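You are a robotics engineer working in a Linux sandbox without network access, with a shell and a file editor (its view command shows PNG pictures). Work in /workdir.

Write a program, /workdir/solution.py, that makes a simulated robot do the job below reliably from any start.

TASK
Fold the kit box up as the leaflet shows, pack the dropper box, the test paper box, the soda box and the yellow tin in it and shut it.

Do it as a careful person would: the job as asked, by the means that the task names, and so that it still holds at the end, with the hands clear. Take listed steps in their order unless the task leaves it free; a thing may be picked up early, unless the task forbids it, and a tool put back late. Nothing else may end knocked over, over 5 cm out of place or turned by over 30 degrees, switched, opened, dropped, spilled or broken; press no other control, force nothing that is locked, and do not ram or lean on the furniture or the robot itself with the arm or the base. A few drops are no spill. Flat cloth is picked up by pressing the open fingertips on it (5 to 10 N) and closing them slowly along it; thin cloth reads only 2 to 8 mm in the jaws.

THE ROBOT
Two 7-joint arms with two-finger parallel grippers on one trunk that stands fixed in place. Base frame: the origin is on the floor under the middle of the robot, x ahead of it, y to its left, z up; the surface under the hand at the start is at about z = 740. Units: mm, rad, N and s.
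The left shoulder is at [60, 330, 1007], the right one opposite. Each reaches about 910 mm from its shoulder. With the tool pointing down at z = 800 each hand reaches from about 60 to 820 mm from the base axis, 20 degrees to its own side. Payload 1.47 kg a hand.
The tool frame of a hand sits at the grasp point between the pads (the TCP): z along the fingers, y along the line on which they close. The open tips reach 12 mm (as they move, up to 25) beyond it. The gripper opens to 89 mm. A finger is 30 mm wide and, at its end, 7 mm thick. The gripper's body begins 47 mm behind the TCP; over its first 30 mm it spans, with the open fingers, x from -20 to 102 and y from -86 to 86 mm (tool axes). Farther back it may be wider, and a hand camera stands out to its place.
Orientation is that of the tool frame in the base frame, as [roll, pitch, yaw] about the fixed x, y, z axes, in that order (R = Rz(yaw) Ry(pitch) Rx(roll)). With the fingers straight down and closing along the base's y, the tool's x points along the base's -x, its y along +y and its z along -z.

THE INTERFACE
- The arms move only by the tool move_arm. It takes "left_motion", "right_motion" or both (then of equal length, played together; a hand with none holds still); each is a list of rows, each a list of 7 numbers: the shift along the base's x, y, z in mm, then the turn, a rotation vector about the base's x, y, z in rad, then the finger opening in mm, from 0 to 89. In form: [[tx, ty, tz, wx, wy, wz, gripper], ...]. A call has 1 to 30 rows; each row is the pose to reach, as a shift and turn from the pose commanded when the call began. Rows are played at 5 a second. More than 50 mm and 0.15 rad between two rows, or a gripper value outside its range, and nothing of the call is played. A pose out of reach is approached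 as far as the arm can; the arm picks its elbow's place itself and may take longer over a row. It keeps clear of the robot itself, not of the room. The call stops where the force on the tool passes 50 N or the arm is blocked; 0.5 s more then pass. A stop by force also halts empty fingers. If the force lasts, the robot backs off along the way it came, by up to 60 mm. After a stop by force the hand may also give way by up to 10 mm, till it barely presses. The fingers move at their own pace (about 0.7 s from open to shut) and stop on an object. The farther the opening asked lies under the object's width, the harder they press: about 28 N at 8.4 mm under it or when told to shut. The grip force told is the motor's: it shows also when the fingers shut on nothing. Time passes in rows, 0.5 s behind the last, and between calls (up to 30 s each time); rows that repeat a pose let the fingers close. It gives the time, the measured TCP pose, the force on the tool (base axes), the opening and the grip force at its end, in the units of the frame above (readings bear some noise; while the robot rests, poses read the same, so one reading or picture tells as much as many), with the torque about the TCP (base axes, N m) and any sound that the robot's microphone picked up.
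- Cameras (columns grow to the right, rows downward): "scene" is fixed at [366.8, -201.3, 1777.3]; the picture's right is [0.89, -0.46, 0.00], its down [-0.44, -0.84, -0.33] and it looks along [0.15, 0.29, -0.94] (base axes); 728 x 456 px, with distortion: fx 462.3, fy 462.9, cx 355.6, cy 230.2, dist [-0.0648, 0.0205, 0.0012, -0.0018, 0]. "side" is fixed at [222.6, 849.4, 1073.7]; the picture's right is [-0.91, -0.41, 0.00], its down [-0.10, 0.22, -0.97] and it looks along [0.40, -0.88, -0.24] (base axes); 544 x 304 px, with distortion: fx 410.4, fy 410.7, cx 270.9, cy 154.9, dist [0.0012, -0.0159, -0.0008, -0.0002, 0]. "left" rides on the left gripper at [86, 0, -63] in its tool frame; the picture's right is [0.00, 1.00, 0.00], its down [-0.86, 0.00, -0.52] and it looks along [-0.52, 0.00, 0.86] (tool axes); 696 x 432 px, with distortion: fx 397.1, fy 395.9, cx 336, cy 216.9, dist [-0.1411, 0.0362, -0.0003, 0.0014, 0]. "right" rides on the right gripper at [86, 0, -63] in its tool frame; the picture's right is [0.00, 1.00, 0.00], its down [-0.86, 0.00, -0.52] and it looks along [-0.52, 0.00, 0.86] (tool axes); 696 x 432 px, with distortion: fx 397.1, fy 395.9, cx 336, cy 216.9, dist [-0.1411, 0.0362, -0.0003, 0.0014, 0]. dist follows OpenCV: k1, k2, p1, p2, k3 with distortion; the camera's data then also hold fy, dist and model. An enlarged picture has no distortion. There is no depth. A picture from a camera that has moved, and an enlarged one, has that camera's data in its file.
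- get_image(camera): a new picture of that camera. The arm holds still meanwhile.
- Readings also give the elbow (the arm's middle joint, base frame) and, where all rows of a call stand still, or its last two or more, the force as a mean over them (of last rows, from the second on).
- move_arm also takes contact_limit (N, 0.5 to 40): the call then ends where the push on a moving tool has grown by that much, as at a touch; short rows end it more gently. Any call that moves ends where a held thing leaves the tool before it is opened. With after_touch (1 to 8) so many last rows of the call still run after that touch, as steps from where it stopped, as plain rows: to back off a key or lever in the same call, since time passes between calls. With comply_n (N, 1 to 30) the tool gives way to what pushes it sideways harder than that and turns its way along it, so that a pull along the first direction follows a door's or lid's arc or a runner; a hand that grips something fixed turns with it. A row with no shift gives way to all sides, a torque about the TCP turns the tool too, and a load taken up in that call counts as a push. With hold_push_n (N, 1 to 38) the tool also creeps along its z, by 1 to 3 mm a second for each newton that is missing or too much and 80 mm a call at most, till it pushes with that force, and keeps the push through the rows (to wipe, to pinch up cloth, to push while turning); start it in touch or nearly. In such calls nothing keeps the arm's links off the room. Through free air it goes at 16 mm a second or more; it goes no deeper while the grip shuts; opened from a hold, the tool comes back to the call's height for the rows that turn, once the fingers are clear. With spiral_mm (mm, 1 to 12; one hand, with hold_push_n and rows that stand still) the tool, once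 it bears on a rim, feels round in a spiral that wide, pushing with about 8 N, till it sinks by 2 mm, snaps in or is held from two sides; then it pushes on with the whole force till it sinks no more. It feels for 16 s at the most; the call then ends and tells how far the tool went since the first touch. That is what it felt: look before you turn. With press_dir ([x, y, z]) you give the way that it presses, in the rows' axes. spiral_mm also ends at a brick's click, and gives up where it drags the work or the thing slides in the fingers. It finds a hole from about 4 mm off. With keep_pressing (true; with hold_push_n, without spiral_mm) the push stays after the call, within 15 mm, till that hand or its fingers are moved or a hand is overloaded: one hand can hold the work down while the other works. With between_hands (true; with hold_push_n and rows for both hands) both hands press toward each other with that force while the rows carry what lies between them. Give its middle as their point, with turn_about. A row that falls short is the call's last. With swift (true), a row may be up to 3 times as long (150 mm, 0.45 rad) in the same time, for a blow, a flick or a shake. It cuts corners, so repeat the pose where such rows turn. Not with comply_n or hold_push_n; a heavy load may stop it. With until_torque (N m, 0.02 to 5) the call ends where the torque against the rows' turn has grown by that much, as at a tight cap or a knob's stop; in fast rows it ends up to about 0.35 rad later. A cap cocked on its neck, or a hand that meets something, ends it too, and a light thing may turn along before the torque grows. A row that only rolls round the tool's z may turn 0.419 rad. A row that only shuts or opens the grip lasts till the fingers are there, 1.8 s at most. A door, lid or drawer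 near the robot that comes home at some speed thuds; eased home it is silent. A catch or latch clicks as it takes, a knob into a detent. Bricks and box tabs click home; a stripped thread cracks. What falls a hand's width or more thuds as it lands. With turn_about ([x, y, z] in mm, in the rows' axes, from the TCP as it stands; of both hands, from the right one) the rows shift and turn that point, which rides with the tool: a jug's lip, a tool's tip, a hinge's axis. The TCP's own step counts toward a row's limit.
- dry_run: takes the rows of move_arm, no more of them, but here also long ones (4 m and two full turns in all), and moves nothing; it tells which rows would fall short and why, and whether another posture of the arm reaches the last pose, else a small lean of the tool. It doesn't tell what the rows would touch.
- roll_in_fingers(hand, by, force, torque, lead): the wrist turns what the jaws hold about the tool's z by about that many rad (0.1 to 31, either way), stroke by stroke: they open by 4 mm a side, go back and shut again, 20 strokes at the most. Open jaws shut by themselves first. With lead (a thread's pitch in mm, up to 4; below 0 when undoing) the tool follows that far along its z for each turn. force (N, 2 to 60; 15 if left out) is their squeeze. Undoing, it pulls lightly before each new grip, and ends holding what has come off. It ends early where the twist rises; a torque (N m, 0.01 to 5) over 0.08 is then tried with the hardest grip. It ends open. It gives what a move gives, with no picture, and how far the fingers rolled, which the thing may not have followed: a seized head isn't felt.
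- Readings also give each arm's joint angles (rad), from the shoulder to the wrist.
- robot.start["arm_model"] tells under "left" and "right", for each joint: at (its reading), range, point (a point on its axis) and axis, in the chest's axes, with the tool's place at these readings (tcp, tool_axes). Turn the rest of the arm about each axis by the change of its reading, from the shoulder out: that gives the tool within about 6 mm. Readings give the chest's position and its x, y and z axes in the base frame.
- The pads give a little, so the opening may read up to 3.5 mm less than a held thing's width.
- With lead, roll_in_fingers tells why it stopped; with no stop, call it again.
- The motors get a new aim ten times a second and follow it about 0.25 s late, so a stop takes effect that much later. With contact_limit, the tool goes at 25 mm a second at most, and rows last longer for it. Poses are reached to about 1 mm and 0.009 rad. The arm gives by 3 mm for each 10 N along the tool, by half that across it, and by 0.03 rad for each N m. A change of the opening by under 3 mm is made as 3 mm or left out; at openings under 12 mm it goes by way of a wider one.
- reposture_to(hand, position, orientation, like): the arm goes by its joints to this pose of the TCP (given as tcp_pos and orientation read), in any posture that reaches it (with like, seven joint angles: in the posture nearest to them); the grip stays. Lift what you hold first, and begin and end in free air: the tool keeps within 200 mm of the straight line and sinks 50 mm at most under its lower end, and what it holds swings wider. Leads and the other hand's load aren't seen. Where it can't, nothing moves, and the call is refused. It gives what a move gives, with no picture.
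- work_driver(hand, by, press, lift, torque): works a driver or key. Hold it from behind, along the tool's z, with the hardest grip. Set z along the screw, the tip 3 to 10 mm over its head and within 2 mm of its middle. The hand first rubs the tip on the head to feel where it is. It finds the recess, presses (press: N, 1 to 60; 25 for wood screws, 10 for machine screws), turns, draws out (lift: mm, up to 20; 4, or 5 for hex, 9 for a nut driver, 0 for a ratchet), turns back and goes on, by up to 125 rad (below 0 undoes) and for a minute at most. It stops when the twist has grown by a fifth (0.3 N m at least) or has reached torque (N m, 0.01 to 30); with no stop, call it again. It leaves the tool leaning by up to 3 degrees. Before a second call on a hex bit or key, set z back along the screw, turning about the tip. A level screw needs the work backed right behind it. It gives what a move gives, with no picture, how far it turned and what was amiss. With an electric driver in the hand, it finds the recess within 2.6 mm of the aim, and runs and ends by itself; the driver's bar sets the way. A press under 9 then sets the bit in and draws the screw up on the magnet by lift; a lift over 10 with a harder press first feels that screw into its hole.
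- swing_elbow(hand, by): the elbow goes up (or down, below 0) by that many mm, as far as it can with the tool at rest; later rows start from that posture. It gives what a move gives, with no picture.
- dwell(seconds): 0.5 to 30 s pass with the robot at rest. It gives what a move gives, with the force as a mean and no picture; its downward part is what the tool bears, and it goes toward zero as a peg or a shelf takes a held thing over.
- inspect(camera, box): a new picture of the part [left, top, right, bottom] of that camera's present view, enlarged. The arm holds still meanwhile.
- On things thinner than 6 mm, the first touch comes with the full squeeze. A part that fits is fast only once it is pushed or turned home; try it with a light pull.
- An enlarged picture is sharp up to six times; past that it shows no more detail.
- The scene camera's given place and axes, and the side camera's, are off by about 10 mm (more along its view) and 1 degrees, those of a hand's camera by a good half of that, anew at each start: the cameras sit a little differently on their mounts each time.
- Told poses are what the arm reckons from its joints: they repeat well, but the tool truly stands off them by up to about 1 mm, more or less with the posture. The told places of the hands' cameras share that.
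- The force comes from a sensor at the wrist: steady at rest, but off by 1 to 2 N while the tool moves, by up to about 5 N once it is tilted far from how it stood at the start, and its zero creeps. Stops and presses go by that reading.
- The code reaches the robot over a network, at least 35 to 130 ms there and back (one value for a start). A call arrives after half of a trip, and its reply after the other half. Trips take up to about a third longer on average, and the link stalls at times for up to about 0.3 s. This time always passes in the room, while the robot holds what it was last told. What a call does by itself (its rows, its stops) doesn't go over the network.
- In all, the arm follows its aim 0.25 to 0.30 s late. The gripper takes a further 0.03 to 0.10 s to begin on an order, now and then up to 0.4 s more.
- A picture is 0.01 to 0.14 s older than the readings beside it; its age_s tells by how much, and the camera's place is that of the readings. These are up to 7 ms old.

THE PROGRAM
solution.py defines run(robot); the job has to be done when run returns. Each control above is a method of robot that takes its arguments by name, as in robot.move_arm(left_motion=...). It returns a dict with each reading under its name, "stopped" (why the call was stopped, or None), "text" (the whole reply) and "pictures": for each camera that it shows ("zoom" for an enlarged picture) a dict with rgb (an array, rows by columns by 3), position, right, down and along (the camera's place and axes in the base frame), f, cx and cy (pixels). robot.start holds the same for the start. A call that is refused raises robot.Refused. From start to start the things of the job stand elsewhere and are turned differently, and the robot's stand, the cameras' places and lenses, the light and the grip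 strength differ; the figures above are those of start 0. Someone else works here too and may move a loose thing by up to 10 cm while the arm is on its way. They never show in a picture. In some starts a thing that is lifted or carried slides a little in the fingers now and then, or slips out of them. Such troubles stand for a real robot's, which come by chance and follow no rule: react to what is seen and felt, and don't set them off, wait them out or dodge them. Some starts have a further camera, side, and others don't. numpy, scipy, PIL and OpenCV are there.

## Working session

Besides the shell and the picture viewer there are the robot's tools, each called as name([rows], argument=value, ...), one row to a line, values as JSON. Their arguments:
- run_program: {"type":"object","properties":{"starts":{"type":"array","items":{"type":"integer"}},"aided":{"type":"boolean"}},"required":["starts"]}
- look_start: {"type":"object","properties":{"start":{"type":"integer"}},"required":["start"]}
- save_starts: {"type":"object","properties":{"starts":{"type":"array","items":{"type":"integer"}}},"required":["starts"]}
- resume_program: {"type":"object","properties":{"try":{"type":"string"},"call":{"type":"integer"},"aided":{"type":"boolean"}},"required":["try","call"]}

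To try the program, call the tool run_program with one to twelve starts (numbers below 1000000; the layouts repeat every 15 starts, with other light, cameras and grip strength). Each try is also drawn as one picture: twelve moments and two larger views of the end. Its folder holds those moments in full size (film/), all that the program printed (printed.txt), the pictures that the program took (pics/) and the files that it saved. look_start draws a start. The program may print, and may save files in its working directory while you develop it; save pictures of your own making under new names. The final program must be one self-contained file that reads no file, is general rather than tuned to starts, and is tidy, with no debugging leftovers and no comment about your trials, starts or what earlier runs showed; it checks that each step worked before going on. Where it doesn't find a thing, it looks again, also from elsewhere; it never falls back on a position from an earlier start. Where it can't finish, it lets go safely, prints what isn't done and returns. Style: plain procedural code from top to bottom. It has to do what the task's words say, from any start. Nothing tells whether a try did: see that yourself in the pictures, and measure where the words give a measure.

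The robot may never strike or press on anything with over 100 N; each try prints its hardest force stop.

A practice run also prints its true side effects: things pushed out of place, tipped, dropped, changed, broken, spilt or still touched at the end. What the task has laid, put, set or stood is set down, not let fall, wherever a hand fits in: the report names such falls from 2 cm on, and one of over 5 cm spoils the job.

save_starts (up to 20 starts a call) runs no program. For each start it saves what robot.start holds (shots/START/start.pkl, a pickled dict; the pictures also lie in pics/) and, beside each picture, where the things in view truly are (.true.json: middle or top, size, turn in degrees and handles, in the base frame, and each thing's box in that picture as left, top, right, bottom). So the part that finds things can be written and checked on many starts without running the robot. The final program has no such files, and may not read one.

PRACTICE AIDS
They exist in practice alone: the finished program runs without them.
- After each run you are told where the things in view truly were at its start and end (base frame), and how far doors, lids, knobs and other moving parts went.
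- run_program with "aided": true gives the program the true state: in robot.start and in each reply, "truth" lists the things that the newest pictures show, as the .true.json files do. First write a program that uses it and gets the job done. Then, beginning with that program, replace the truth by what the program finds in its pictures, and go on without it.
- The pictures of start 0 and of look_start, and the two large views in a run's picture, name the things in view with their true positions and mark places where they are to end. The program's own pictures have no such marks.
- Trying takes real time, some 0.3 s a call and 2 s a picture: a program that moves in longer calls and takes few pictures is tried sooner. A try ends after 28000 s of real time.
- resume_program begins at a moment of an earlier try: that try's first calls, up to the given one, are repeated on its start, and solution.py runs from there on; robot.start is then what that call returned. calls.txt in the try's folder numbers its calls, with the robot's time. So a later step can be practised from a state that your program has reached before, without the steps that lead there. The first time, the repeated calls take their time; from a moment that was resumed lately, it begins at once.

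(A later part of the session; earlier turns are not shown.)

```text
truly, parts that move: kit box left lid wing turns from 90 (shut) to 0 (open) degrees: 0 at the start, 0 to 154.7 on the way, 90.9 at the end; kit box lid turns from 90 (shut) to 0 (open) degrees: -0 at the start, -1.1 to 12 on the way, -1.1 at the end; kit box lid flap turns from 90 (shut) to 0 (open) degrees: 0 at the start, -0.1 to 162.8 on the way, 49.8 at the end; kit box back wall turns from 90 (shut) to 0 (open) degrees: -0 at the start, -0.2 to 39.4 on the way, 36.8 at the end; kit box left back ear turns from 90 (shut) to 0 (open) degrees: 0 at the start, -0.4 to 144.1 on the way, 84.5 at the end; kit box right lid wing turns from 90 (shut) to 0 (open) degrees: 0 at the start, -0.1 to 153.3 on the way, 90.4 at the end; kit box right front ear turns from 90 (shut) to 0 (open) degrees: -0 at the start, -5.2 to 145.8 on the way, 89.6 at the end; kit box right side turns from 90 (shut) to 0 (open) degrees: 0 at the start, 0 to 137.1 on the way, 89.1 at the end
   DROP dropper box -1 -81 -> [-16.3 -58.4  18. ]
packing: dropped for practice
Not done: packing did not work.

start 45: the program ran to its end; ended at 1502 s after 795 calls; force stops 1, the hardest at 50 N; side effects: none; picture: runs/044_start45/film.png
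truly, at the start (base frame, mm): kit box middle [609.0, 100.0, 741.0], turned 164.0 degrees; dropper box middle [558.0, -312.0, 750.0], turned -155.0 degrees; kit box inside top [609.0, 98.0, 743.0], turned 164.0 degrees; test paper box middle [485.0, 311.0, 749.0], turned -23.0 degrees; soda box middle [737.0, -159.0, 750.0], turned 178.0 degrees; yellow tin middle [592.0, 348.0, 749.0], turned 76.0 degrees; kit box right lid wing middle [457.0, -85.0, 741.0], turned to 0.0 degrees (shut 90.0, open 0.0); kit box lid flap middle [521.0, -205.0, 741.0], turned to 0.0 degrees (shut 90.0, open 0.0); kit box lid middle [549.0, -108.0, 741.0], turned to 0.0 degrees (shut 90.0, open 0.0); kit box right side middle [508.0, 129.0, 741.0], turned to 0.0 degrees (shut 90.0, open 0.0); kit box right front ear middle [539.0, 237.0, 741.0], turned to -0.0 degrees (shut 90.0, open 0.0); kit box right back ear middle [478.0, 23.0, 741.0], turned to 0.0 degrees (shut 90.0, open 0.0); kit box back wall middle [579.0, -7.0, 741.0], turned to -0.0 degrees (shut 90.0, open 0.0); kit box left lid wing middle [640.0, -138.0, 741.0], turned to 0.0 degrees (shut 90.0, open 0.0); kit box front wall middle [640.0, 206.0, 741.0], turned to -0.0 degrees (shut 90.0, open 0.0); kit box wall top middle [648.0, 232.0, 741.0], turned to -0.0 degrees (shut 90.0, open 0.0)
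truly, at the end (base frame, mm): kit box middle [501.0, 77.0, 741.0], turned 179.0 degrees; dropper box middle [476.0, 42.0, 753.0], turned 180.0 degrees; kit box inside top [501.0, 75.0, 743.0], turned 179.0 degrees; test paper box middle [468.0, 99.0, 752.0], turned -1.0 degrees; soda box middle [546.0, 15.0, 753.0], turned -163.0 degrees; yellow tin middle [541.0, 57.0, 752.0], turned 44.0 degrees; peg pot middle [610.0, 491.0, 760.0], turned -90.0 degrees; clothes peg middle [495.0, 506.0, 745.0], turned -70.0 degrees; kit box lid flap middle [497.0, -182.0, 872.0], turned to 37.5 degrees (shut 90.0, open 0.0); silica gel tin middle [495.0, -561.0, 746.0], turned -90.0 degrees; crucible shelf middle [610.0, -561.0, 754.0], turned -20.0 degrees; small crucible middle [510.0, -641.0, 754.0], turned -90.0 degrees; kit box wall top middle [502.0, 160.0, 790.0], turned to 87.3 degrees (shut 90.0, open 0.0); kit box front wall middle [502.0, 164.0, 766.0], turned to 89.4 degrees (shut 90.0, open 0.0); kit box left front ear middle [554.0, 159.0, 765.0], turned to 89.6 degrees (shut 90.0, open 0.0); kit box inner wall middle [502.0, 156.0, 766.0], turned to 91.8 degrees (shut 90.0, open 0.0)
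truly, parts that move: kit box right lid wing turns from 90 (shut) to 0 (open) degrees: 0 at the start, -0.1 to 152.3 on the way, 89.8 at the end; kit box lid flap turns from 90 (shut) to 0 (open) degrees: 0 at the start, -5.5 to 162.3 on the way, 37.5 at the end; kit box lid turns from 90 (shut) to 0 (open) degrees: 0 at the start, -1.2 to 88.8 on the way, 40 at the end; kit box right side turns from 90 (shut) to 0 (open) degrees: 0 at the start, 0 to 137.1 on the way, 89 at the end; kit box right front ear turns from 90 (shut) to 0 (open) degrees: -0 at the start, -5.3 to 145.8 on the way, 89.6 at the end; kit box right back ear turns from 90 (shut) to 0 (open) degrees: 0 at the start, -5.2 to 146.5 on the way, 85.4 at the end; kit box back wall turns from 90 (shut) to 0 (open) degrees: -0 at the start, -0.2 to 2.3 on the way, 2.3 at the end; kit box left lid wing turns from 90 (shut) to 0 (open) degrees: 0 at the start, 0 to 155.1 on the way, 91.2 at the end
   #136 stopped: stopped in row 7 (right hand): the force on the tool passed its limit at 50 N (the reading l[   0.9 -149.4  129.7] F[0.3 0.2 0.6] r[12.7 33.3  9.6] F[-0.3  0.9  1.6]
folding a side: stopped in row 7 (right hand): the force on the tool passed its limit at 50 N (the readings are from after the stop); the commanded pose is now the measured one
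   #305 stopped: stopped in row 5 (left hand): the held thing left the tool; the commanded pose is now the  l[ -0.3 -78.6  14.8] F[-0.8 -0.1  2.7] r[ 0.3 34.   8.8] F[-1.5  0.  26.9]
   #312 stopped: stopped in row 5 (left hand): the held thing left the tool; the commanded pose is now the  l[ -0.1 -82.3  17.7] F[0.4 0.6 0. ] r[ 0.6 34.1  9. ] F[-1.6 -0.1 26.9]
   #463 MISREAD [ 4.  16.3 -0.3] back wa=40/-99
   #471 MISREAD [ 0.7 -0.3 -0.3] back wa=29/2
   DROP dropper box 49 30 -> [38.4 23.6 35. ]
packing: dropped for practice
packing: the yellow tin is not in the jaws
   DROP yellow tin 51 -15 -> [ 52.9 -15.8  12. ]
packing: dropped for practice
   DROP soda box 44 49 -> [44.9 54.5 32. ]
packing: dropped for practice
packing: a finger lands beside the soda box too soon
packing: a finger lands beside the soda box too soon
packing: a finger lands beside the soda box too soon
packing: a finger lands beside the soda box too soon
packing: a finger lands beside the soda box too soon
Not done: packing did not work.

start 46: the program ran to its end; ended at 1152 s after 645 calls; force stops 0; side effects: none; picture: runs/044_start46/film.png
truly, at the start (base frame, mm): kit box middle [567.0, 30.0, 741.0], turned -21.0 degrees; dropper box middle [487.0, -230.0, 750.0], turned 58.0 degrees; kit box inside top [568.0, 32.0, 743.0], turned -21.0 degrees; test paper box middle [530.0, 385.0, 749.0], turned -45.0 degrees; soda box middle [735.0, -245.0, 750.0], turned 71.0 degrees; yellow tin middle [730.0, 427.0, 749.0], turned 12.0 degrees; kit box left lid wing middle [558.0, 270.0, 741.0], turned to 0.0 degrees (shut 90.0, open 0.0); kit box inner wall middle [507.0, -123.0, 741.0], turned to 0.0 degrees (shut 90.0, open 0.0); kit box right front ear middle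 [624.0, -113.0, 741.0], turned to -0.0 degrees (shut 90.0, open 0.0); kit box wall top middle [517.0, -98.0, 741.0], turned to -0.0 degrees (shut 90.0, open 0.0); kit box lid flap middle [683.0, 326.0, 741.0], turned to 0.0 degrees (shut 90.0, open 0.0); kit box lid middle [646.0, 232.0, 741.0], turned to 0.0 degrees (shut 90.0, open 0.0); kit box front wall middle [527.0, -73.0, 741.0], turned to -0.0 degrees (shut 90.0, open 0.0); kit box left back ear middle [509.0, 172.0, 741.0], turned to 0.0 degrees (shut 90.0, open 0.0); kit box back wall middle [608.0, 134.0, 741.0], turned to -0.0 degrees (shut 90.0, open 0.0); kit box right side middle [665.0, -8.0, 741.0], turned to 0.0 degrees (shut 90.0, open 0.0)
truly, at the end (base frame, mm): kit box middle [505.0, -76.0, 741.0], turned 0.0 degrees; dropper box middle [485.0, -43.0, 753.0], turned -1.0 degrees; kit box inside top [505.0, -75.0, 743.0], turned 0.0 degrees; test paper box middle [690.0, -3.0, 768.0], turned 86.0 degrees; soda box middle [735.0, -245.0, 750.0], turned 71.0 degrees; yellow tin middle [690.0, 2.0, 749.0], turned 69.0 degrees; silica gel tin middle [495.0, -461.0, 746.0], turned -90.0 degrees; crucible shelf middle [610.0, -461.0, 754.0], turned -20.0 degrees; kit box lid flap middle [503.0, 175.0, 893.0], turned to 49.9 degrees (shut 90.0, open 0.0); small crucible middle [510.0, -541.0, 754.0], turned -90.0 degrees; peg pot middle [610.0, 591.0, 760.0], turned -90.0 degrees; small crucible middle [510.0, -611.0, 754.0], turned -90.0 degrees; desiccator bowl middle [660.0, -601.0, 770.0], turned -90.0 degrees; desiccator lid middle [760.0, -471.0, 765.0], turned -90.0 degrees; kit box wall top middle [505.0, -160.0, 789.0], turned to 90.8 degrees (shut 90.0, open 0.0); kit box front wall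 middle [505.0, -163.0, 766.0], turned to 89.4 degrees (shut 90.0, open 0.0)
truly, parts that move: kit box left lid wing turns from 90 (shut) to 0 (open) degrees: 0 at the start, -0.1 to 153.1 on the way, 90.3 at the end; kit box inner wall turns from 90 (shut) to 0 (open) degrees: 0 at the start, 0 to 108.8 on the way, 88.4 at the end; kit box right front ear turns from 90 (shut) to 0 (open) degrees: -0 at the start, -2.7 to 147.2 on the way, 89.6 at the end; kit box wall top turns from 90 (shut) to 0 (open) degrees: -0 at the start, -0 to 98.1 on the way, 90.8 at the end; kit box lid flap turns from 90 (shut) to 0 (open) degrees: 0 at the start, -0.1 to 161.7 on the way, 49.9 at the end; kit box lid turns from 90 (shut) to 0 (open) degrees: 0 at the start, -0.5 to 14.8 on the way, 2.4 at the end; kit box front wall turns from 90 (shut) to 0 (open) degrees: -0 at the start, -0.1 to 90.6 on the way, 89.4 at the end; kit box left back ear turns from 90 (shut) to 0 (open) degrees: 0 at the start, -6.4 to 145.3 on the way, 85.3 at the end
   #241 stopped: stopped in row 5 (right hand): the held thing left the tool; the commanded pose is now the l[-2.4 36.7  8.6] F[-1.2  0.2 26.4] r[ -0.2 -79.1  15.1] F[-1.7 -0.9  0.9]
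   DROP dropper box 40 15 -> [34.6 10.9 13. ]
packing: dropped for practice
   DROP test paper box 42 34 -> [42.7 33.4 32. ]
packing: dropped for practice
packing: the test paper box can't be seen from above
packing: a finger lands beside the test paper box too soon
packing: the test paper box is not in the jaws
packing: the test paper box can't be seen from above
packing: the test paper box can't be seen from above
packing: the test paper box is not in the jaws
packing: the test paper box is not in the jaws
packing: the test paper box is not in the jaws
packing: the test paper box is not in the jaws
Not done: packing did not work.

start 47: the program ran to its end; ended at 1200 s after 644 calls; force stops 0; side effects: none; picture: runs/044_start47/film.png
truly, at the start (base frame, mm): kit box middle [500.0, 9.0, 741.0], turned 153.0 degrees; dropper box middle [622.0, -401.0, 750.0], turned -53.0 degrees; kit box inside top [499.0, 8.0, 743.0], turned 153.0 degrees; test paper box middle [538.0, 276.0, 749.0], turned 130.0 degrees; soda box middle [670.0, -293.0, 750.0], turned 52.0 degrees; yellow tin middle [722.0, 227.0, 749.0], turned -89.0 degrees; kit box inner wall middle [574.0, 157.0, 741.0], turned to -0.0 degrees (shut 90.0, open 0.0); kit box wall top middle [562.0, 133.0, 741.0], turned to -0.0 degrees (shut 90.0, open 0.0); kit box front wall middle [550.0, 108.0, 741.0], turned to -0.0 degrees (shut 90.0, open 0.0); kit box lid middle [403.0, -184.0, 741.0], turned to -0.0 degrees (shut 90.0, open 0.0); kit box right front ear middle [456.0, 157.0, 741.0], turned to -0.0 degrees (shut 90.0, open 0.0); kit box left lid wing middle [486.0, -230.0, 741.0], turned to 0.0 degrees (shut 90.0, open 0.0); kit box back wall middle [450.0, -90.0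, 741.0], turned to -0.0 degrees (shut 90.0, open 0.0); peg pot middle [560.0, 441.0, 760.0], turned -90.0 degrees; kit box left front ear middle [645.0, 62.0, 741.0], turned to -0.0 degrees (shut 90.0, open 0.0); kit box lid flap middle [357.0, -274.0, 741.0], turned to 0.0 degrees (shut 90.0, open 0.0)
truly, at the end (base frame, mm): kit box middle [444.0, 28.0, 741.0], turned -177.0 degrees; kit box inside top [444.0, 27.0, 743.0], turned -177.0 degrees; peg pot middle [560.0, 441.0, 760.0], turned -90.0 degrees; clothes peg middle [445.0, 456.0, 745.0], turned -70.0 degrees; crucible shelf middle [560.0, -611.0, 754.0], turned -20.0 degrees; silica gel tin middle [445.0, -611.0, 746.0], turned -90.0 degrees; desiccator lid middle [710.0, -621.0, 765.0], turned -90.0 degrees; small crucible middle [460.0, -691.0, 754.0], turned -90.0 degrees; kit box wall top middle [439.0, 112.0, 789.0], turned to 91.0 degrees (shut 90.0, open 0.0); kit box front wall middle [439.0, 115.0, 766.0], turned to 89.4 degrees (shut 90.0, open 0.0); kit box inner wall middle [440.0, 108.0, 766.0], turned to 88.2 degrees (shut 90.0, open 0.0); kit box lid flap middle [440.0, 103.0, 766.0], turned to 85.7 degrees (shut 90.0, open 0.0); desiccator bowl middle [610.0, -751.0, 770.0], turned -90.0 degrees; small crucible middle [460.0, -761.0, 754.0], turned -90.0 degrees; kit box back wall middle [449.0, -59.0, 766.0], turned to 87.5 degrees (shut 90.0, open 0.0)
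truly, parts that move: kit box inner wall turns from 90 (shut) to 0 (open) degrees: -0 at the start, -0 to 111.6 on the way, 88.2 at the end; kit box wall top turns from 90 (shut) to 0 (open) degrees: -0 at the start, -0.1 to 97.6 on the way, 91 at the end; kit box front wall turns from 90 (shut) to 0 (open) degrees: -0 at the start, -0.1 to 90.5 on the way, 89.4 at the end; kit box lid turns from 90 (shut) to 0 (open) degrees: -0 at the start, -0.8 to 94 on the way, 94 at the end; kit box right front ear turns from 90 (shut) to 0 (open) degrees: -0 at the start, -8.1 to 145.8 on the way, 89.6 at the end; kit box left lid wing turns from 90 (shut) to 0 (open) degrees: 0 at the start, 0 to 155.9 on the way, 91.3 at the end; kit box back wall turns from 90 (shut) to 0 (open) degrees: -0 at the start, -0.2 to 90.5 on the way, 87.5 at the end; kit box left front ear turns from 90 (shut) to 0 (open) degrees: -0 at the start, -4 to 147.2 on the way, 89.6 at the end
   DROP dropper box 101 -18 -> [109.3 -17.   38. ]
packing: dropped for practice
   DROP yellow tin 96 4 -> [135.1   4.9   9. ]
packing: dropped for practice
   DROP test paper box 100 -43 -> [108.9 -45.1  29. ]
packing: dropped for practice
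The kit box is folded, packed and shut.

start 48: the program ran to its end; ended at 1252 s after 630 calls; force stops 0; side effects: kit papers was dropped, not set down; picture: runs/044_start48/film.png
truly, at the start (base frame, mm): kit box middle [546.0, -1.0, 741.0], turned 17.0 degrees; dropper box middle [813.0, -287.0, 750.0], turned 89.0 degrees; kit box inside top [545.0, 0.0, 743.0], turned 17.0 degrees; test paper box middle [657.0, 230.0, 749.0], turned 116.0 degrees; soda box middle [547.0, -315.0, 750.0], turned 31.0 degrees; yellow tin middle [630.0, 339.0, 749.0], turned -72.0 degrees; kit box left front ear middle [477.0, -140.0, 741.0], turned to -0.0 degrees (shut 90.0, open 0.0); kit box left side middle [445.0, -32.0, 741.0], turned to 0.0 degrees (shut 90.0, open 0.0); kit box wall top middle [586.0, -134.0, 741.0], turned to -0.0 degrees (shut 90.0, open 0.0); kit box front wall middle [578.0, -107.0, 741.0], turned to -0.0 degrees (shut 90.0, open 0.0); clothes peg middle [495.0, 556.0, 745.0], turned -70.0 degrees; kit box inner wall middle [594.0, -159.0, 741.0], turned to 0.0 degrees (shut 90.0, open 0.0); kit box left back ear middle [413.0, 73.0, 741.0], turned to 0.0 degrees (shut 90.0, open 0.0); peg pot middle [610.0, 541.0, 760.0], turned -90.0 degrees; kit box right front ear middle [679.0, -78.0, 741.0], turned to -0.0 degrees (shut 90.0, open 0.0); kit box back wall middle [514.0, 105.0, 741.0], turned to -0.0 degrees (shut 90.0, open 0.0)
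truly, at the end (base frame, mm): kit box middle [490.0, -33.0, 741.0], turned -1.0 degrees; dropper box middle [462.0, 4.0, 753.0], turned -1.0 degrees; kit box inside top [490.0, -31.0, 743.0], turned -1.0 degrees; test paper box middle [515.0, -66.0, 752.0], turned -87.0 degrees; soda box middle [547.0, -315.0, 750.0], turned 31.0 degrees; yellow tin middle [529.0, 3.0, 752.0], turned -142.0 degrees; kit box lid flap middle [495.0, 226.0, 885.0], turned to 50.5 degrees (shut 90.0, open 0.0); silica gel tin middle [495.0, -511.0, 746.0], turned -90.0 degrees; crucible shelf middle [610.0, -511.0, 754.0], turned -20.0 degrees; peg pot middle [610.0, 541.0, 760.0], turned -90.0 degrees; clothes peg middle [495.0, 556.0, 745.0], turned -70.0 degrees; small crucible middle [510.0, -591.0, 754.0], turned -90.0 degrees; kit box right lid wing middle [570.0, 149.0, 834.0], turned to 92.2 degrees (shut 90.0, open 0.0); kit box lid middle [493.0, 159.0, 817.0], turned to 0.9 degrees (shut 90.0, open 0.0); kit box left lid wing middle [416.0, 152.0, 834.0], turned to 89.6 degrees (shut 90.0, open 0.0); small crucible middle [510.0, -661.0, 754.0], turned -90.0 degrees
truly, parts that move: kit box left front ear turns from 90 (shut) to 0 (open) degrees: -0 at the start, -4.1 to 147.1 on the way, 89.6 at the end; kit box left side turns from 90 (shut) to 0 (open) degrees: 0 at the start, -0.4 to 136.5 on the way, 89.3 at the end; kit box wall top turns from 90 (shut) to 0 (open) degrees: -0 at the start, -0.1 to 97.4 on the way, 91 at the end; kit box front wall turns from 90 (shut) to 0 (open) degrees: -0 at the start, -0.2 to 89.9 on the way, 89.4 at the end; kit box inner wall turns from 90 (shut) to 0 (open) degrees: 0 at the start, 0 to 109.1 on the way, 88.2 at the end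; kit box left back ear turns from 90 (shut) to 0 (open) degrees: 0 at the start, -4.1 to 146.1 on the way, 85.7 at the end; kit box right front ear turns from 90 (shut) to 0 (open) degrees: -0 at the start, -2.5 to 146.1 on the way, 89.6 at the end; kit box back wall turns from 90 (shut) to 0 (open) degrees: -0 at the start, -0.2 to 90 on the way, 35.2 at the end
   DROP yellow tin 73 36 -> [39.5 35.6 12. ]
packing: dropped for practice
   DROP test paper box 81 0 -> [ 58.8 -35.5  21. ]
packing: dropped for practice
Not done: packing did not work.

start 49: the program ran to its end; ended at 1279 s after 667 calls; force stops 0; side effects: none; picture: runs/044_start49/film.png
truly, at the start (base frame, mm): kit box middle [606.0, 69.0, 741.0], turned 174.0 degrees; dropper box middle [648.0, -390.0, 750.0], turned 141.0 degrees; kit box inside top [606.0, 68.0, 743.0], turned 174.0 degrees; test paper box middle [811.0, 210.0, 749.0], turned -107.0 degrees; soda box middle [786.0, -48.0, 750.0], turned 138.0 degrees; yellow tin middle [492.0, 278.0, 749.0], turned -19.0 degrees; kit box right front ear middle [513.0, 193.0, 741.0], turned to -0.0 degrees (shut 90.0, open 0.0); kit box right side middle [501.0, 81.0, 741.0], turned to 0.0 degrees (shut 90.0, open 0.0); kit box front wall middle [618.0, 180.0, 741.0], turned to -0.0 degrees (shut 90.0, open 0.0); kit box right lid wing middle [486.0, -138.0, 741.0], turned to 0.0 degrees (shut 90.0, open 0.0); kit box wall top middle [621.0, 207.0, 741.0], turned to -0.0 degrees (shut 90.0, open 0.0); kit box right back ear middle [489.0, -28.0, 741.0], turned to 0.0 degrees (shut 90.0, open 0.0); kit box inner wall middle [624.0, 234.0, 741.0], turned to 0.0 degrees (shut 90.0, open 0.0); kit box lid middle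 [582.0, -146.0, 741.0], turned to 0.0 degrees (shut 90.0, open 0.0); kit box back wall middle [593.0, -41.0, 741.0], turned to -0.0 degrees (shut 90.0, open 0.0); kit box lid flap middle [571.0, -246.0, 741.0], turned to 0.0 degrees (shut 90.0, open 0.0)
truly, at the end (base frame, mm): kit box middle [564.0, 109.0, 741.0], turned -178.0 degrees; dropper box middle [539.0, 73.0, 753.0], turned -177.0 degrees; kit box inside top [564.0, 107.0, 743.0], turned -178.0 degrees; test paper box middle [609.0, 153.0, 752.0], turned 179.0 degrees; soda box middle [786.0, -48.0, 750.0], turned 138.0 degrees; yellow tin middle [587.0, 112.0, 752.0], turned -28.0 degrees; clothes peg middle [545.0, 456.0, 745.0], turned -70.0 degrees; peg pot middle [660.0, 441.0, 760.0], turned -90.0 degrees; kit box lid flap middle [572.0, -149.0, 886.0], turned to 50.1 degrees (shut 90.0, open 0.0); kit box wall top middle [561.0, 192.0, 790.0], turned to 88.9 degrees (shut 90.0, open 0.0); kit box front wall middle [561.0, 196.0, 766.0], turned to 89.4 degrees (shut 90.0, open 0.0); kit box right front ear middle [508.0, 190.0, 766.0], turned to 89.6 degrees (shut 90.0, open 0.0); kit box inner wall middle [561.0, 188.0, 766.0], turned to 90.3 degrees (shut 90.0, open 0.0); kit box left front ear middle [613.0, 194.0, 766.0], turned to 89.6 degrees (shut 90.0, open 0.0); crucible shelf middle [660.0, -611.0, 754.0], turned -20.0 degrees; kit box right lid wing middle [493.0, -76.0, 835.0], turned to 90.2 degrees (shut 90.0, open 0.0)
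truly, parts that move: kit box right front ear turns from 90 (shut) to 0 (open) degrees: -0 at the start, -4.9 to 146.1 on the way, 89.6 at the end; kit box right side turns from 90 (shut) to 0 (open) degrees: 0 at the start, -0.1 to 136.9 on the way, 89.1 at the end; kit box front wall turns from 90 (shut) to 0 (open) degrees: -0 at the start, -0.1 to 90.5 on the way, 89.4 at the end; kit box right lid wing turns from 90 (shut) to 0 (open) degrees: 0 at the start, -0.2 to 152.8 on the way, 90.2 at the end; kit box wall top turns from 90 (shut) to 0 (open) degrees: -0 at the start, -0.1 to 97.8 on the way, 88.9 at the end; kit box right back ear turns from 90 (shut) to 0 (open) degrees: 0 at the start, -4.8 to 145.5 on the way, 85.2 at the end; kit box inner wall turns from 90 (shut) to 0 (open) degrees: 0 at the start, 0 to 108.9 on the way, 90.3 at the end; kit box lid turns from 90 (shut) to 0 (open) degrees: 0 at the start, -1.1 to 11.8 on the way, -1.1 at the end
   DROP dropper box 59 34 -> [52.5 30.5 39. ]
packing: dropped for practice
   DROP yellow tin 44 -1 -> [43.6 -1.1 12. ]
packing: dropped for practice
   DROP test paper box 72 21 -> [55.5 16.3 46. ]
packing: dropped for practice
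   #544 MISREAD [-10.2 -32.7  -1.8] back wa=40/37
packing: the box is not seen where it was
packing: a finger lands beside the yellow tin too soon
packing: a finger lands beside the yellow tin too soon
packing: a finger lands beside the yellow tin too soon
packing: a finger lands beside the yellow tin too soon
Not done: packing did not work.

start 53: the program ran to its end; ended at 1275 s after 685 calls; force stops 0; side effects: none; picture: runs/044_start53/film.png
truly, at the start (base frame, mm): kit box middle [624.0, 86.0, 741.0], turned 173.0 degrees; dropper box middle [537.0, -294.0, 750.0], turned 165.0 degrees; kit box inside top [624.0, 85.0, 743.0], turned 173.0 degrees; test paper box middle [466.0, 352.0, 749.0], turned -124.0 degrees; soda box middle [634.0, -310.0, 750.0], turned 110.0 degrees; yellow tin middle [726.0, 359.0, 749.0], turned 151.0 degrees; kit box right lid wing middle [502.0, -119.0, 741.0], turned to 0.0 degrees (shut 90.0, open 0.0); kit box right front ear middle [534.0, 211.0, 741.0], turned to -0.0 degrees (shut 90.0, open 0.0); kit box right back ear middle [506.0, -9.0, 741.0], turned to 0.0 degrees (shut 90.0, open 0.0); kit box lid middle [597.0, -128.0, 741.0], turned to 0.0 degrees (shut 90.0, open 0.0); kit box lid flap middle [584.0, -228.0, 741.0], turned to 0.0 degrees (shut 90.0, open 0.0); kit box right side middle [520.0, 100.0, 741.0], turned to 0.0 degrees (shut 90.0, open 0.0); kit box back wall middle [610.0, -23.0, 741.0], turned to -0.0 degrees (shut 90.0, open 0.0); kit box front wall middle [639.0, 196.0, 741.0], turned to -0.0 degrees (shut 90.0, open 0.0); kit box wall top middle [642.0, 223.0, 741.0], turned to -0.0 degrees (shut 90.0, open 0.0); kit box left lid wing middle [691.0, -143.0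, 741.0], turned to 0.0 degrees (shut 90.0, open 0.0)
truly, at the end (base frame, mm): kit box middle [499.0, 77.0, 741.0], turned -179.0 degrees; kit box inside top [499.0, 76.0, 743.0], turned -179.0 degrees; silica gel tin middle [495.0, -511.0, 746.0], turned -90.0 degrees; crucible shelf middle [610.0, -511.0, 754.0], turned -20.0 degrees; peg pot middle [610.0, 541.0, 760.0], turned -90.0 degrees; clothes peg middle [495.0, 556.0, 745.0], turned -70.0 degrees; small crucible middle [510.0, -591.0, 754.0], turned -90.0 degrees; kit box wall top middle [497.0, 161.0, 789.0], turned to 93.5 degrees (shut 90.0, open 0.0); small crucible middle [510.0, -661.0, 754.0], turned -90.0 degrees; desiccator lid middle [760.0, -521.0, 765.0], turned -90.0 degrees; kit box front wall middle [497.0, 164.0, 766.0], turned to 89.4 degrees (shut 90.0, open 0.0); desiccator bowl middle [660.0, -651.0, 770.0], turned -90.0 degrees; kit box inner wall middle [497.0, 157.0, 765.0], turned to 85.7 degrees (shut 90.0, open 0.0); kit box lid flap middle [497.0, 153.0, 765.0], turned to 85.3 degrees (shut 90.0, open 0.0); kit box lid middle [499.0, 70.0, 787.0], turned to 94.4 degrees (shut 90.0, open 0.0); kit box left side middle [580.0, 79.0, 766.0], turned to 89.6 degrees (shut 90.0, open 0.0)
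truly, parts that move: kit box right lid wing turns from 90 (shut) to 0 (open) degrees: 0 at the start, 0 to 153 on the way, 90 at the end; kit box right front ear turns from 90 (shut) to 0 (open) degrees: -0 at the start, -6.4 to 145.4 on the way, 89.6 at the end; kit box right back ear turns from 90 (shut) to 0 (open) degrees: 0 at the start, -6.3 to 147.3 on the way, 89.4 at the end; kit box lid turns from 90 (shut) to 0 (open) degrees: 0 at the start, -0.6 to 94.4 on the way, 94.4 at the end; kit box lid flap turns from 90 (shut) to 0 (open) degrees: 0 at the start, -0.1 to 164.9 on the way, 85.3 at the end; kit box right side turns from 90 (shut) to 0 (open) degrees: 0 at the start, -0.3 to 137.6 on the way, 89.6 at the end; kit box back wall turns from 90 (shut) to 0 (open) degrees: -0 at the start, -0.2 to 90.5 on the way, 87.5 at the end; kit box front wall turns from 90 (shut) to 0 (open) degrees: -0 at the start, -0.1 to 90.3 on the way, 89.4 at the end
   #361 stopped: stopped in row 3 (right hand): the held thing left the tool; the commanded pose is now the l[  2.4 174.9   9.6] F[ 2.8  2.4 26.3] r[-88.3 245.8   2.6] F[-2.3  0.4 -1.4]
packing: the dropper box is not in the jaws
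   DROP yellow tin 19 -41 -> [ 18.5 -38.1  12. ]
packing: dropped for practice
   DROP test paper box 48 -23 -> [ 46.3 -19.5  12. ]
packing: dropped for practice
packing: a finger lands beside the test paper box too soon
packing: a finger lands beside the test paper box too soon
   DROP soda box 11 11 -> [ 9.7 11.1 33. ]
packing: dropped for practice
The kit box is folded, packed and shut.

start 54: the program ran to its end; ended at 1304 s after 697 calls; force stops 0; side effects: none; picture: runs/044_start54/film.png
truly, at the start (base frame, mm): kit box middle [634.0, -110.0, 741.0], turned 23.0 degrees; dropper box middle [526.0, -351.0, 750.0], turned 16.0 degrees; kit box inside top [633.0, -108.0, 743.0], turned 23.0 degrees; test paper box middle [513.0, 282.0, 749.0], turned -94.0 degrees; soda box middle [625.0, -375.0, 750.0], turned 28.0 degrees; yellow tin middle [603.0, 304.0, 749.0], turned -110.0 degrees; kit box left lid wing middle [459.0, 53.0, 741.0], turned to 0.0 degrees (shut 90.0, open 0.0); kit box lid middle [548.0, 89.0, 741.0], turned to -0.0 degrees (shut 90.0, open 0.0); kit box lid flap middle [508.0, 181.0, 741.0], turned to 0.0 degrees (shut 90.0, open 0.0); kit box left back ear middle [493.0, -51.0, 741.0], turned to 0.0 degrees (shut 90.0, open 0.0); kit box left side middle [537.0, -152.0, 741.0], turned to 0.0 degrees (shut 90.0, open 0.0); kit box back wall middle [590.0, -8.0, 741.0], turned to -0.0 degrees (shut 90.0, open 0.0); kit box right lid wing middle [634.0, 129.0, 741.0], turned to 0.0 degrees (shut 90.0, open 0.0); kit box left front ear middle [582.0, -255.0, 741.0], turned to -0.0 degrees (shut 90.0, open 0.0); kit box right back ear middle [687.0, 33.0, 741.0], turned to 0.0 degrees (shut 90.0, open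 0.0); kit box front wall middle [678.0, -211.0, 741.0], turned to -0.0 degrees (shut 90.0, open 0.0)
truly, at the end (base frame, mm): kit box middle [551.0, -135.0, 741.0], turned -2.0 degrees; dropper box middle [530.0, -113.0, 753.0], turned 13.0 degrees; kit box inside top [551.0, -133.0, 743.0], turned -2.0 degrees; test paper box middle [521.0, -163.0, 761.0], turned -6.0 degrees; soda box middle [583.0, -167.0, 753.0], turned 167.0 degrees; yellow tin middle [606.0, -129.0, 752.0], turned -119.0 degrees; clothes peg middle [545.0, 506.0, 745.0], turned -70.0 degrees; peg pot middle [660.0, 491.0, 760.0], turned -90.0 degrees; silica gel tin middle [545.0, -561.0, 746.0], turned -90.0 degrees; kit box wall top middle [548.0, -218.0, 790.0], turned to 87.9 degrees (shut 90.0, open 0.0); kit box front wall middle [548.0, -222.0, 766.0], turned to 89.4 degrees (shut 90.0, open 0.0); kit box inner wall middle [548.0, -215.0, 766.0], turned to 91.2 degrees (shut 90.0, open 0.0); crucible shelf middle [660.0, -561.0, 754.0], turned -20.0 degrees; kit box left side middle [469.0, -133.0, 766.0], turned to 89.0 degrees (shut 90.0, open 0.0); kit box right side middle [632.0, -137.0, 766.0], turned to 89.0 degrees (shut 90.0, open 0.0); small crucible middle [560.0, -711.0, 754.0], turned -90.0 degrees
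truly, parts that move: kit box left lid wing turns from 90 (shut) to 0 (open) degrees: 0 at the start, -0.1 to 152.6 on the way, 90.2 at the end; kit box lid turns from 90 (shut) to 0 (open) degrees: -0 at the start, -1.6 to 128.4 on the way, 78.4 at the end; kit box lid flap turns from 90 (shut) to 0 (open) degrees: 0 at the start, -6.2 to 162.4 on the way, 37.5 at the end; kit box left back ear turns from 90 (shut) to 0 (open) degrees: 0 at the start, -5.1 to 172 on the way, 103.6 at the end; kit box left side turns from 90 (shut) to 0 (open) degrees: 0 at the start, -0.1 to 137 on the way, 89 at the end; kit box back wall turns from 90 (shut) to 0 (open) degrees: -0 at the start, -0.2 to 33.8 on the way, 15.8 at the end; kit box right lid wing turns from 90 (shut) to 0 (open) degrees: 0 at the start, 0 to 154.6 on the way, 91.1 at the end; kit box left front ear turns from 90 (shut) to 0 (open) degrees: -0 at the start, -5.1 to 145.9 on the way, 89.6 at the end
   #246 stopped: stopped in row 4 (right hand): the held thing left the tool; the commanded pose is now the l[-1.3 35.2  8.8] F[-2.4  0.5 27.6] r[ -0.1 -70.5  41.9] F[-0.8  0.5  4.8]
   #389 MISREAD [ 2.1 -4.5 -0.2] back wa=40/5
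raising the back wall: the box is not seen where it was
   #412 MISREAD [ 0.1 -0.7  0.5] back wa=41/5
   #420 MISREAD [0.3 0.7 0. ] back wa=30/5
   DROP dropper box -7 -90 -> [ -6.2 -89.9  78. ]
packing: dropped for practice
   #463 MISREAD [0.7 0.3 0.2] back wa=30/5
   #484 MISREAD [0.3 0.3 0.2] back wa=30/5
   DROP test paper box 36 7 -> [ 31.8 -20.6  21. ]
packing: dropped for practice
   #509 MISREAD [0.3 0.3 0.2] back wa=30/5
   #527 MISREAD [0.3 0.3 0.2] back wa=30/5
   DROP soda box 56 12 -> [27.9 -3.6 28. ]
packing: dropped for practice
   #549 MISREAD [0.9 0.3 0. ] back wa=29/5
   #563 MISREAD [0.5 0.3 0. ] back wa=29/5
   #587 MISREAD [0.5 0.3 0. ] back wa=29/5
   #605 MISREAD [0.9 0.3 0.2] back wa=30/5
shutting the lid: the box is not seen where it was
   #653 stopped: stopped in row 4 (right hand): the held thing left the tool; the commanded pose is now the l[  4.2 103.2  33. ] F[-0.2  0.3  1.3] r[  0.5 -70.3  72.9] F[ 0.6 -0.4  1.8]
   #669 MISREAD [ 0.9 -1.   0.2] back wa=50/16 lid=34/78
shutting the lid: the box is not seen where it was
   #687 MISREAD [ 0.9 -0.8  0.1] back wa=54/-99 lid=30/78
shutting the lid: the box is not seen where it was
Not done: shutting the lid did not work.

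start 55: the program ran to its end; ended at 1248 s after 651 calls; force stops 0; side effects: none; picture: runs/044_start55/film.png
truly, at the start (base frame, mm): kit box middle [631.0, 80.0, 741.0], turned 176.0 degrees; dropper box middle [567.0, -316.0, 750.0], turned 64.0 degrees; kit box inside top [630.0, 79.0, 743.0], turned 176.0 degrees; test paper box middle [649.0, 391.0, 749.0], turned -147.0 degrees; soda box middle [752.0, -283.0, 750.0], turned -51.0 degrees; yellow tin middle [791.0, 293.0, 749.0], turned -157.0 degrees; kit box right lid wing middle [519.0, -131.0, 741.0], turned to 0.0 degrees (shut 90.0, open 0.0); kit box lid flap middle [607.0, -236.0, 741.0], turned to 0.0 degrees (shut 90.0, open 0.0); kit box lid middle [614.0, -135.0, 741.0], turned to 0.0 degrees (shut 90.0, open 0.0); kit box right front ear middle [534.0, 200.0, 741.0], turned to -0.0 degrees (shut 90.0, open 0.0); kit box right back ear middle [517.0, -22.0, 741.0], turned to 0.0 degrees (shut 90.0, open 0.0); kit box back wall middle [622.0, -30.0, 741.0], turned to -0.0 degrees (shut 90.0, open 0.0); kit box right side middle [525.0, 88.0, 741.0], turned to -0.0 degrees (shut 90.0, open 0.0); kit box inner wall middle [643.0, 245.0, 741.0], turned to 0.0 degrees (shut 90.0, open 0.0); kit box wall top middle [641.0, 218.0, 741.0], turned to -0.0 degrees (shut 90.0, open 0.0); kit box front wall middle [639.0, 191.0, 741.0], turned to -0.0 degrees (shut 90.0, open 0.0)
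truly, at the end (base frame, mm): kit box middle [599.0, 73.0, 741.0], turned 178.0 degrees; kit box inside top [599.0, 72.0, 743.0], turned 178.0 degrees; clothes peg middle [595.0, 506.0, 745.0], turned -70.0 degrees; silica gel tin middle [595.0, -561.0, 746.0], turned -90.0 degrees; peg pot middle [710.0, 491.0, 760.0], turned -90.0 degrees; small crucible middle [610.0, -641.0, 754.0], turned -90.0 degrees; crucible shelf middle [710.0, -561.0, 754.0], turned -20.0 degrees; kit box wall top middle [601.0, 157.0, 790.0], turned to 90.5 degrees (shut 90.0, open 0.0); kit box front wall middle [602.0, 160.0, 766.0], turned to 89.4 degrees (shut 90.0, open 0.0); kit box inner wall middle [601.0, 153.0, 766.0], turned to 88.7 degrees (shut 90.0, open 0.0); kit box lid flap middle [601.0, 148.0, 765.0], turned to 85.5 degrees (shut 90.0, open 0.0); small crucible middle [610.0, -711.0, 754.0], turned -90.0 degrees; kit box lid middle [599.0, 66.0, 787.0], turned to 94.2 degrees (shut 90.0, open 0.0); kit box right side middle [517.0, 76.0, 766.0], turned to 89.5 degrees (shut 90.0, open 0.0); kit box right lid wing middle [522.0, 71.0, 768.0], turned to 90.1 degrees (shut 90.0, open 0.0); desiccator bowl middle [760.0, -701.0, 770.0], turned -90.0 degrees
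truly, parts that move: kit box right lid wing turns from 90 (shut) to 0 (open) degrees: 0 at the start, -0.9 to 153.1 on the way, 90.1 at the end; kit box lid flap turns from 90 (shut) to 0 (open) degrees: 0 at the start, -0.1 to 167 on the way, 85.5 at the end; kit box lid turns from 90 (shut) to 0 (open) degrees: 0 at the start, -0.3 to 94.2 on the way, 94.2 at the end; kit box right front ear turns from 90 (shut) to 0 (open) degrees: -0 at the start, -3.2 to 146.7 on the way, 89.6 at the end; kit box right back ear turns from 90 (shut) to 0 (open) degrees: 0 at the start, -3.2 to 147.9 on the way, 89.5 at the end; kit box back wall turns from 90 (shut) to 0 (open) degrees: -0 at the start, -0.2 to 90.5 on the way, 87.5 at the end; kit box right side turns from 90 (shut) to 0 (open) degrees: -0 at the start, -2.1 to 136 on the way, 89.5 at the end; kit box inner wall turns from 90 (shut) to 0 (open) degrees: 0 at the start, 0 to 112.8 on the way, 88.7 at the end
   #94 stopped: stopped in row 3 (left hand): the held thing left the tool; the commanded pose is now the  l[-100.8  -36.     0.6] F[-1.1 -0.6 -0.2] r[ 1.  34.9 10.1] F[ 4.7 -1.6 26.9]
   DROP dropper box 28 15 -> [27.7 15.5 13. ]
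packing: dropped for practice
packing: the yellow tin is not in the jaws
   DROP yellow tin 100 -30 -> [104.7 -35.1  23. ]
packing: dropped for practice
packing: the arm falls short of its aim
   DROP test paper box 94 31 -> [157.4  36.6   9. ]
packing: dropped for practice
   #566 stopped: stopped in row 3 (left hand): the held thing left the tool; the commanded pose is now the  l[-38.4 -21.9  40.7] F[ 0.6 -0.  -0.4] r[-42.8 492.5 249.7] F[ 0.4 -0.6  0.4]
packing: stopped in row 3 (left hand): the held thing left the tool; the commanded pose is now the measured one
The kit box is folded, packed and shut.

start 57: the program ran to its end; ended at 1390 s after 733 calls; force stops 1, the hardest at 50 N; side effects: none; picture: runs/044_start57/film.png
truly, at the start (base frame, mm): kit box middle [600.0, 23.0, 741.0], turned 19.0 degrees; dropper box middle [656.0, -242.0, 750.0], turned 168.0 degrees; kit box inside top [600.0, 24.0, 743.0], turned 19.0 degrees; test paper box middle [609.0, 367.0, 749.0], turned -87.0 degrees; soda box middle [738.0, -269.0, 750.0], turned -97.0 degrees; yellow tin middle [766.0, 243.0, 749.0], turned -81.0 degrees; small crucible middle [560.0, -641.0, 754.0], turned -90.0 degrees; small crucible middle [560.0, -711.0, 754.0], turned -90.0 degrees; kit box left lid wing middle [439.0, 200.0, 741.0], turned to 0.0 degrees (shut 90.0, open 0.0); silica gel tin middle [545.0, -561.0, 746.0], turned -90.0 degrees; kit box lid middle [531.0, 227.0, 741.0], turned to -0.0 degrees (shut 90.0, open 0.0); kit box lid flap middle [499.0, 323.0, 741.0], turned to 0.0 degrees (shut 90.0, open 0.0); kit box left back ear middle [465.0, 93.0, 741.0], turned to 0.0 degrees (shut 90.0, open 0.0); kit box back wall middle [565.0,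 128.0, 741.0], turned to -0.0 degrees (shut 90.0, open 0.0); kit box right lid wing middle [620.0, 261.0, 741.0], turned to 0.0 degrees (shut 90.0, open 0.0); crucible shelf middle [660.0, -561.0, 754.0], turned -20.0 degrees
truly, at the end (base frame, mm): kit box middle [547.0, -70.0, 741.0], turned -2.0 degrees; dropper box middle [522.0, -32.0, 753.0], turned 179.0 degrees; kit box inside top [547.0, -68.0, 743.0], turned -2.0 degrees; test paper box middle [508.0, -89.0, 752.0], turned -2.0 degrees; yellow tin middle [593.0, -32.0, 752.0], turned 161.0 degrees; clothes peg middle [545.0, 506.0, 745.0], turned -70.0 degrees; peg pot middle [660.0, 491.0, 760.0], turned -90.0 degrees; silica gel tin middle [545.0, -561.0, 746.0], turned -90.0 degrees; crucible shelf middle [660.0, -561.0, 754.0], turned -20.0 degrees; small crucible middle [560.0, -641.0, 754.0], turned -90.0 degrees; kit box wall top middle [544.0, -153.0, 789.0], turned to 91.4 degrees (shut 90.0, open 0.0); kit box front wall middle [544.0, -157.0, 766.0], turned to 89.4 degrees (shut 90.0, open 0.0); kit box inner wall middle [544.0, -149.0, 766.0], turned to 87.7 degrees (shut 90.0, open 0.0); kit box left front ear middle [492.0, -152.0, 766.0], turned to 89.6 degrees (shut 90.0, open 0.0); kit box lid flap middle [544.0, -145.0, 766.0], turned to 85.7 degrees (shut 90.0, open 0.0); small crucible middle [560.0, -711.0, 754.0], turned -90.0 degrees
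truly, parts that move: kit box left lid wing turns from 90 (shut) to 0 (open) degrees: 0 at the start, 0 to 150.9 on the way, 88.8 at the end; kit box lid turns from 90 (shut) to 0 (open) degrees: -0 at the start, -0.6 to 93.9 on the way, 93.9 at the end; kit box lid flap turns from 90 (shut) to 0 (open) degrees: 0 at the start, -0.1 to 161.4 on the way, 85.7 at the end; kit box left back ear turns from 90 (shut) to 0 (open) degrees: 0 at the start, -6.1 to 146.2 on the way, 89.4 at the end; kit box back wall turns from 90 (shut) to 0 (open) degrees: -0 at the start, -0.2 to 90.5 on the way, 87.4 at the end; kit box right lid wing turns from 90 (shut) to 0 (open) degrees: 0 at the start, 0 to 153.1 on the way, 89.6 at the end; kit box left front ear turns from 90 (shut) to 0 (open) degrees: -0 at the start, -6.1 to 147.8 on the way, 89.6 at the end; kit box inner wall turns from 90 (shut) to 0 (open) degrees: 0 at the start, -0.4 to 108 on the way, 87.7 at the end
   #332 stopped: stopped in row 8 (right hand): the force on the tool passed its limit at 50 N (the reading l[ -0.7 289.8 130. ] F[ 0.2  0.1 -0.5] r[ -4.9 174.4  10.8] F[ 0.1 -0.3  0.5]
folding a wing: stopped in row 8 (right hand): the force on the tool passed its limit at 50 N (the readings are from after the stop); the commanded pose is now the measured one
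   DROP dropper box 65 -12 -> [54.  -7.3 39. ]
packing: dropped for practice
   DROP yellow tin 55 -25 -> [ 54.1 -25.2  12. ]
packing: dropped for practice
   DROP test paper box 103 28 -> [108.9  17.2  31. ]
packing: dropped for practice
   #681 MISREAD [ 0.5  4.7 -0. ]
The kit box is folded, packed and shut.
```

```bash
cd /workdir; ls; ls dev; ls runs | tail -30; wc -l dev/{core,see,blank,model,items,plan,pick,sight,fold,shut,dbg2}.py
```

```text
dev
pics
runs
shots
solution.py
start0
v
bak040
bak042
bak043
blank.py
build.py
core.py
dbg.py
dbg2.py
e1.py
e2.py
e3.py
e4.py
ed.py
fold.py
fold_028.py
geo.py
gm.py
items.py
kin.py
km.py
km2.py
km3.py
lay.py
lib0.py
lk.py
mock.py
model.py
mont.py
mounts.pkl
off.py
ov.py
ov2.py
pick.py
plan.py
rect.py
res.py
res2.py
s1.py
see.py
shut.py
sight.py
smoke.py
t1.py
t10.py
t11.py
t12.py
t2.py
t3.py
t4.py
t5.py
t6.py
t7.py
t8.py
t9.py
tc.py
tf.py
tfb.py
tm.py
top.py
v1.py
v2.py
v3.py
v4.py
v5.py
v6.py
v7.py
x1.py
x2.py
x3.py
042_start22
042_start27
042_start3
042_start5
042_start6
042_start8
043_start30
043_start31
043_start32
043_start34
043_start35
043_start36
043_start37
043_start39
043_start40
043_start41
043_start43
043_start44
044_start35
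044_start37
044_start41
044_start45
044_start46
044_start47
044_start48
044_start49
044_start53
044_start54
044_start55
044_start57
  188 dev/core.py
   98 dev/see.py
  132 dev/blank.py
  107 dev/model.py
   68 dev/items.py
  143 dev/plan.py
  260 dev/pick.py
   44 dev/sight.py
  289 dev/fold.py
  213 dev/shut.py
  123 dev/dbg2.py
 1665 total
```

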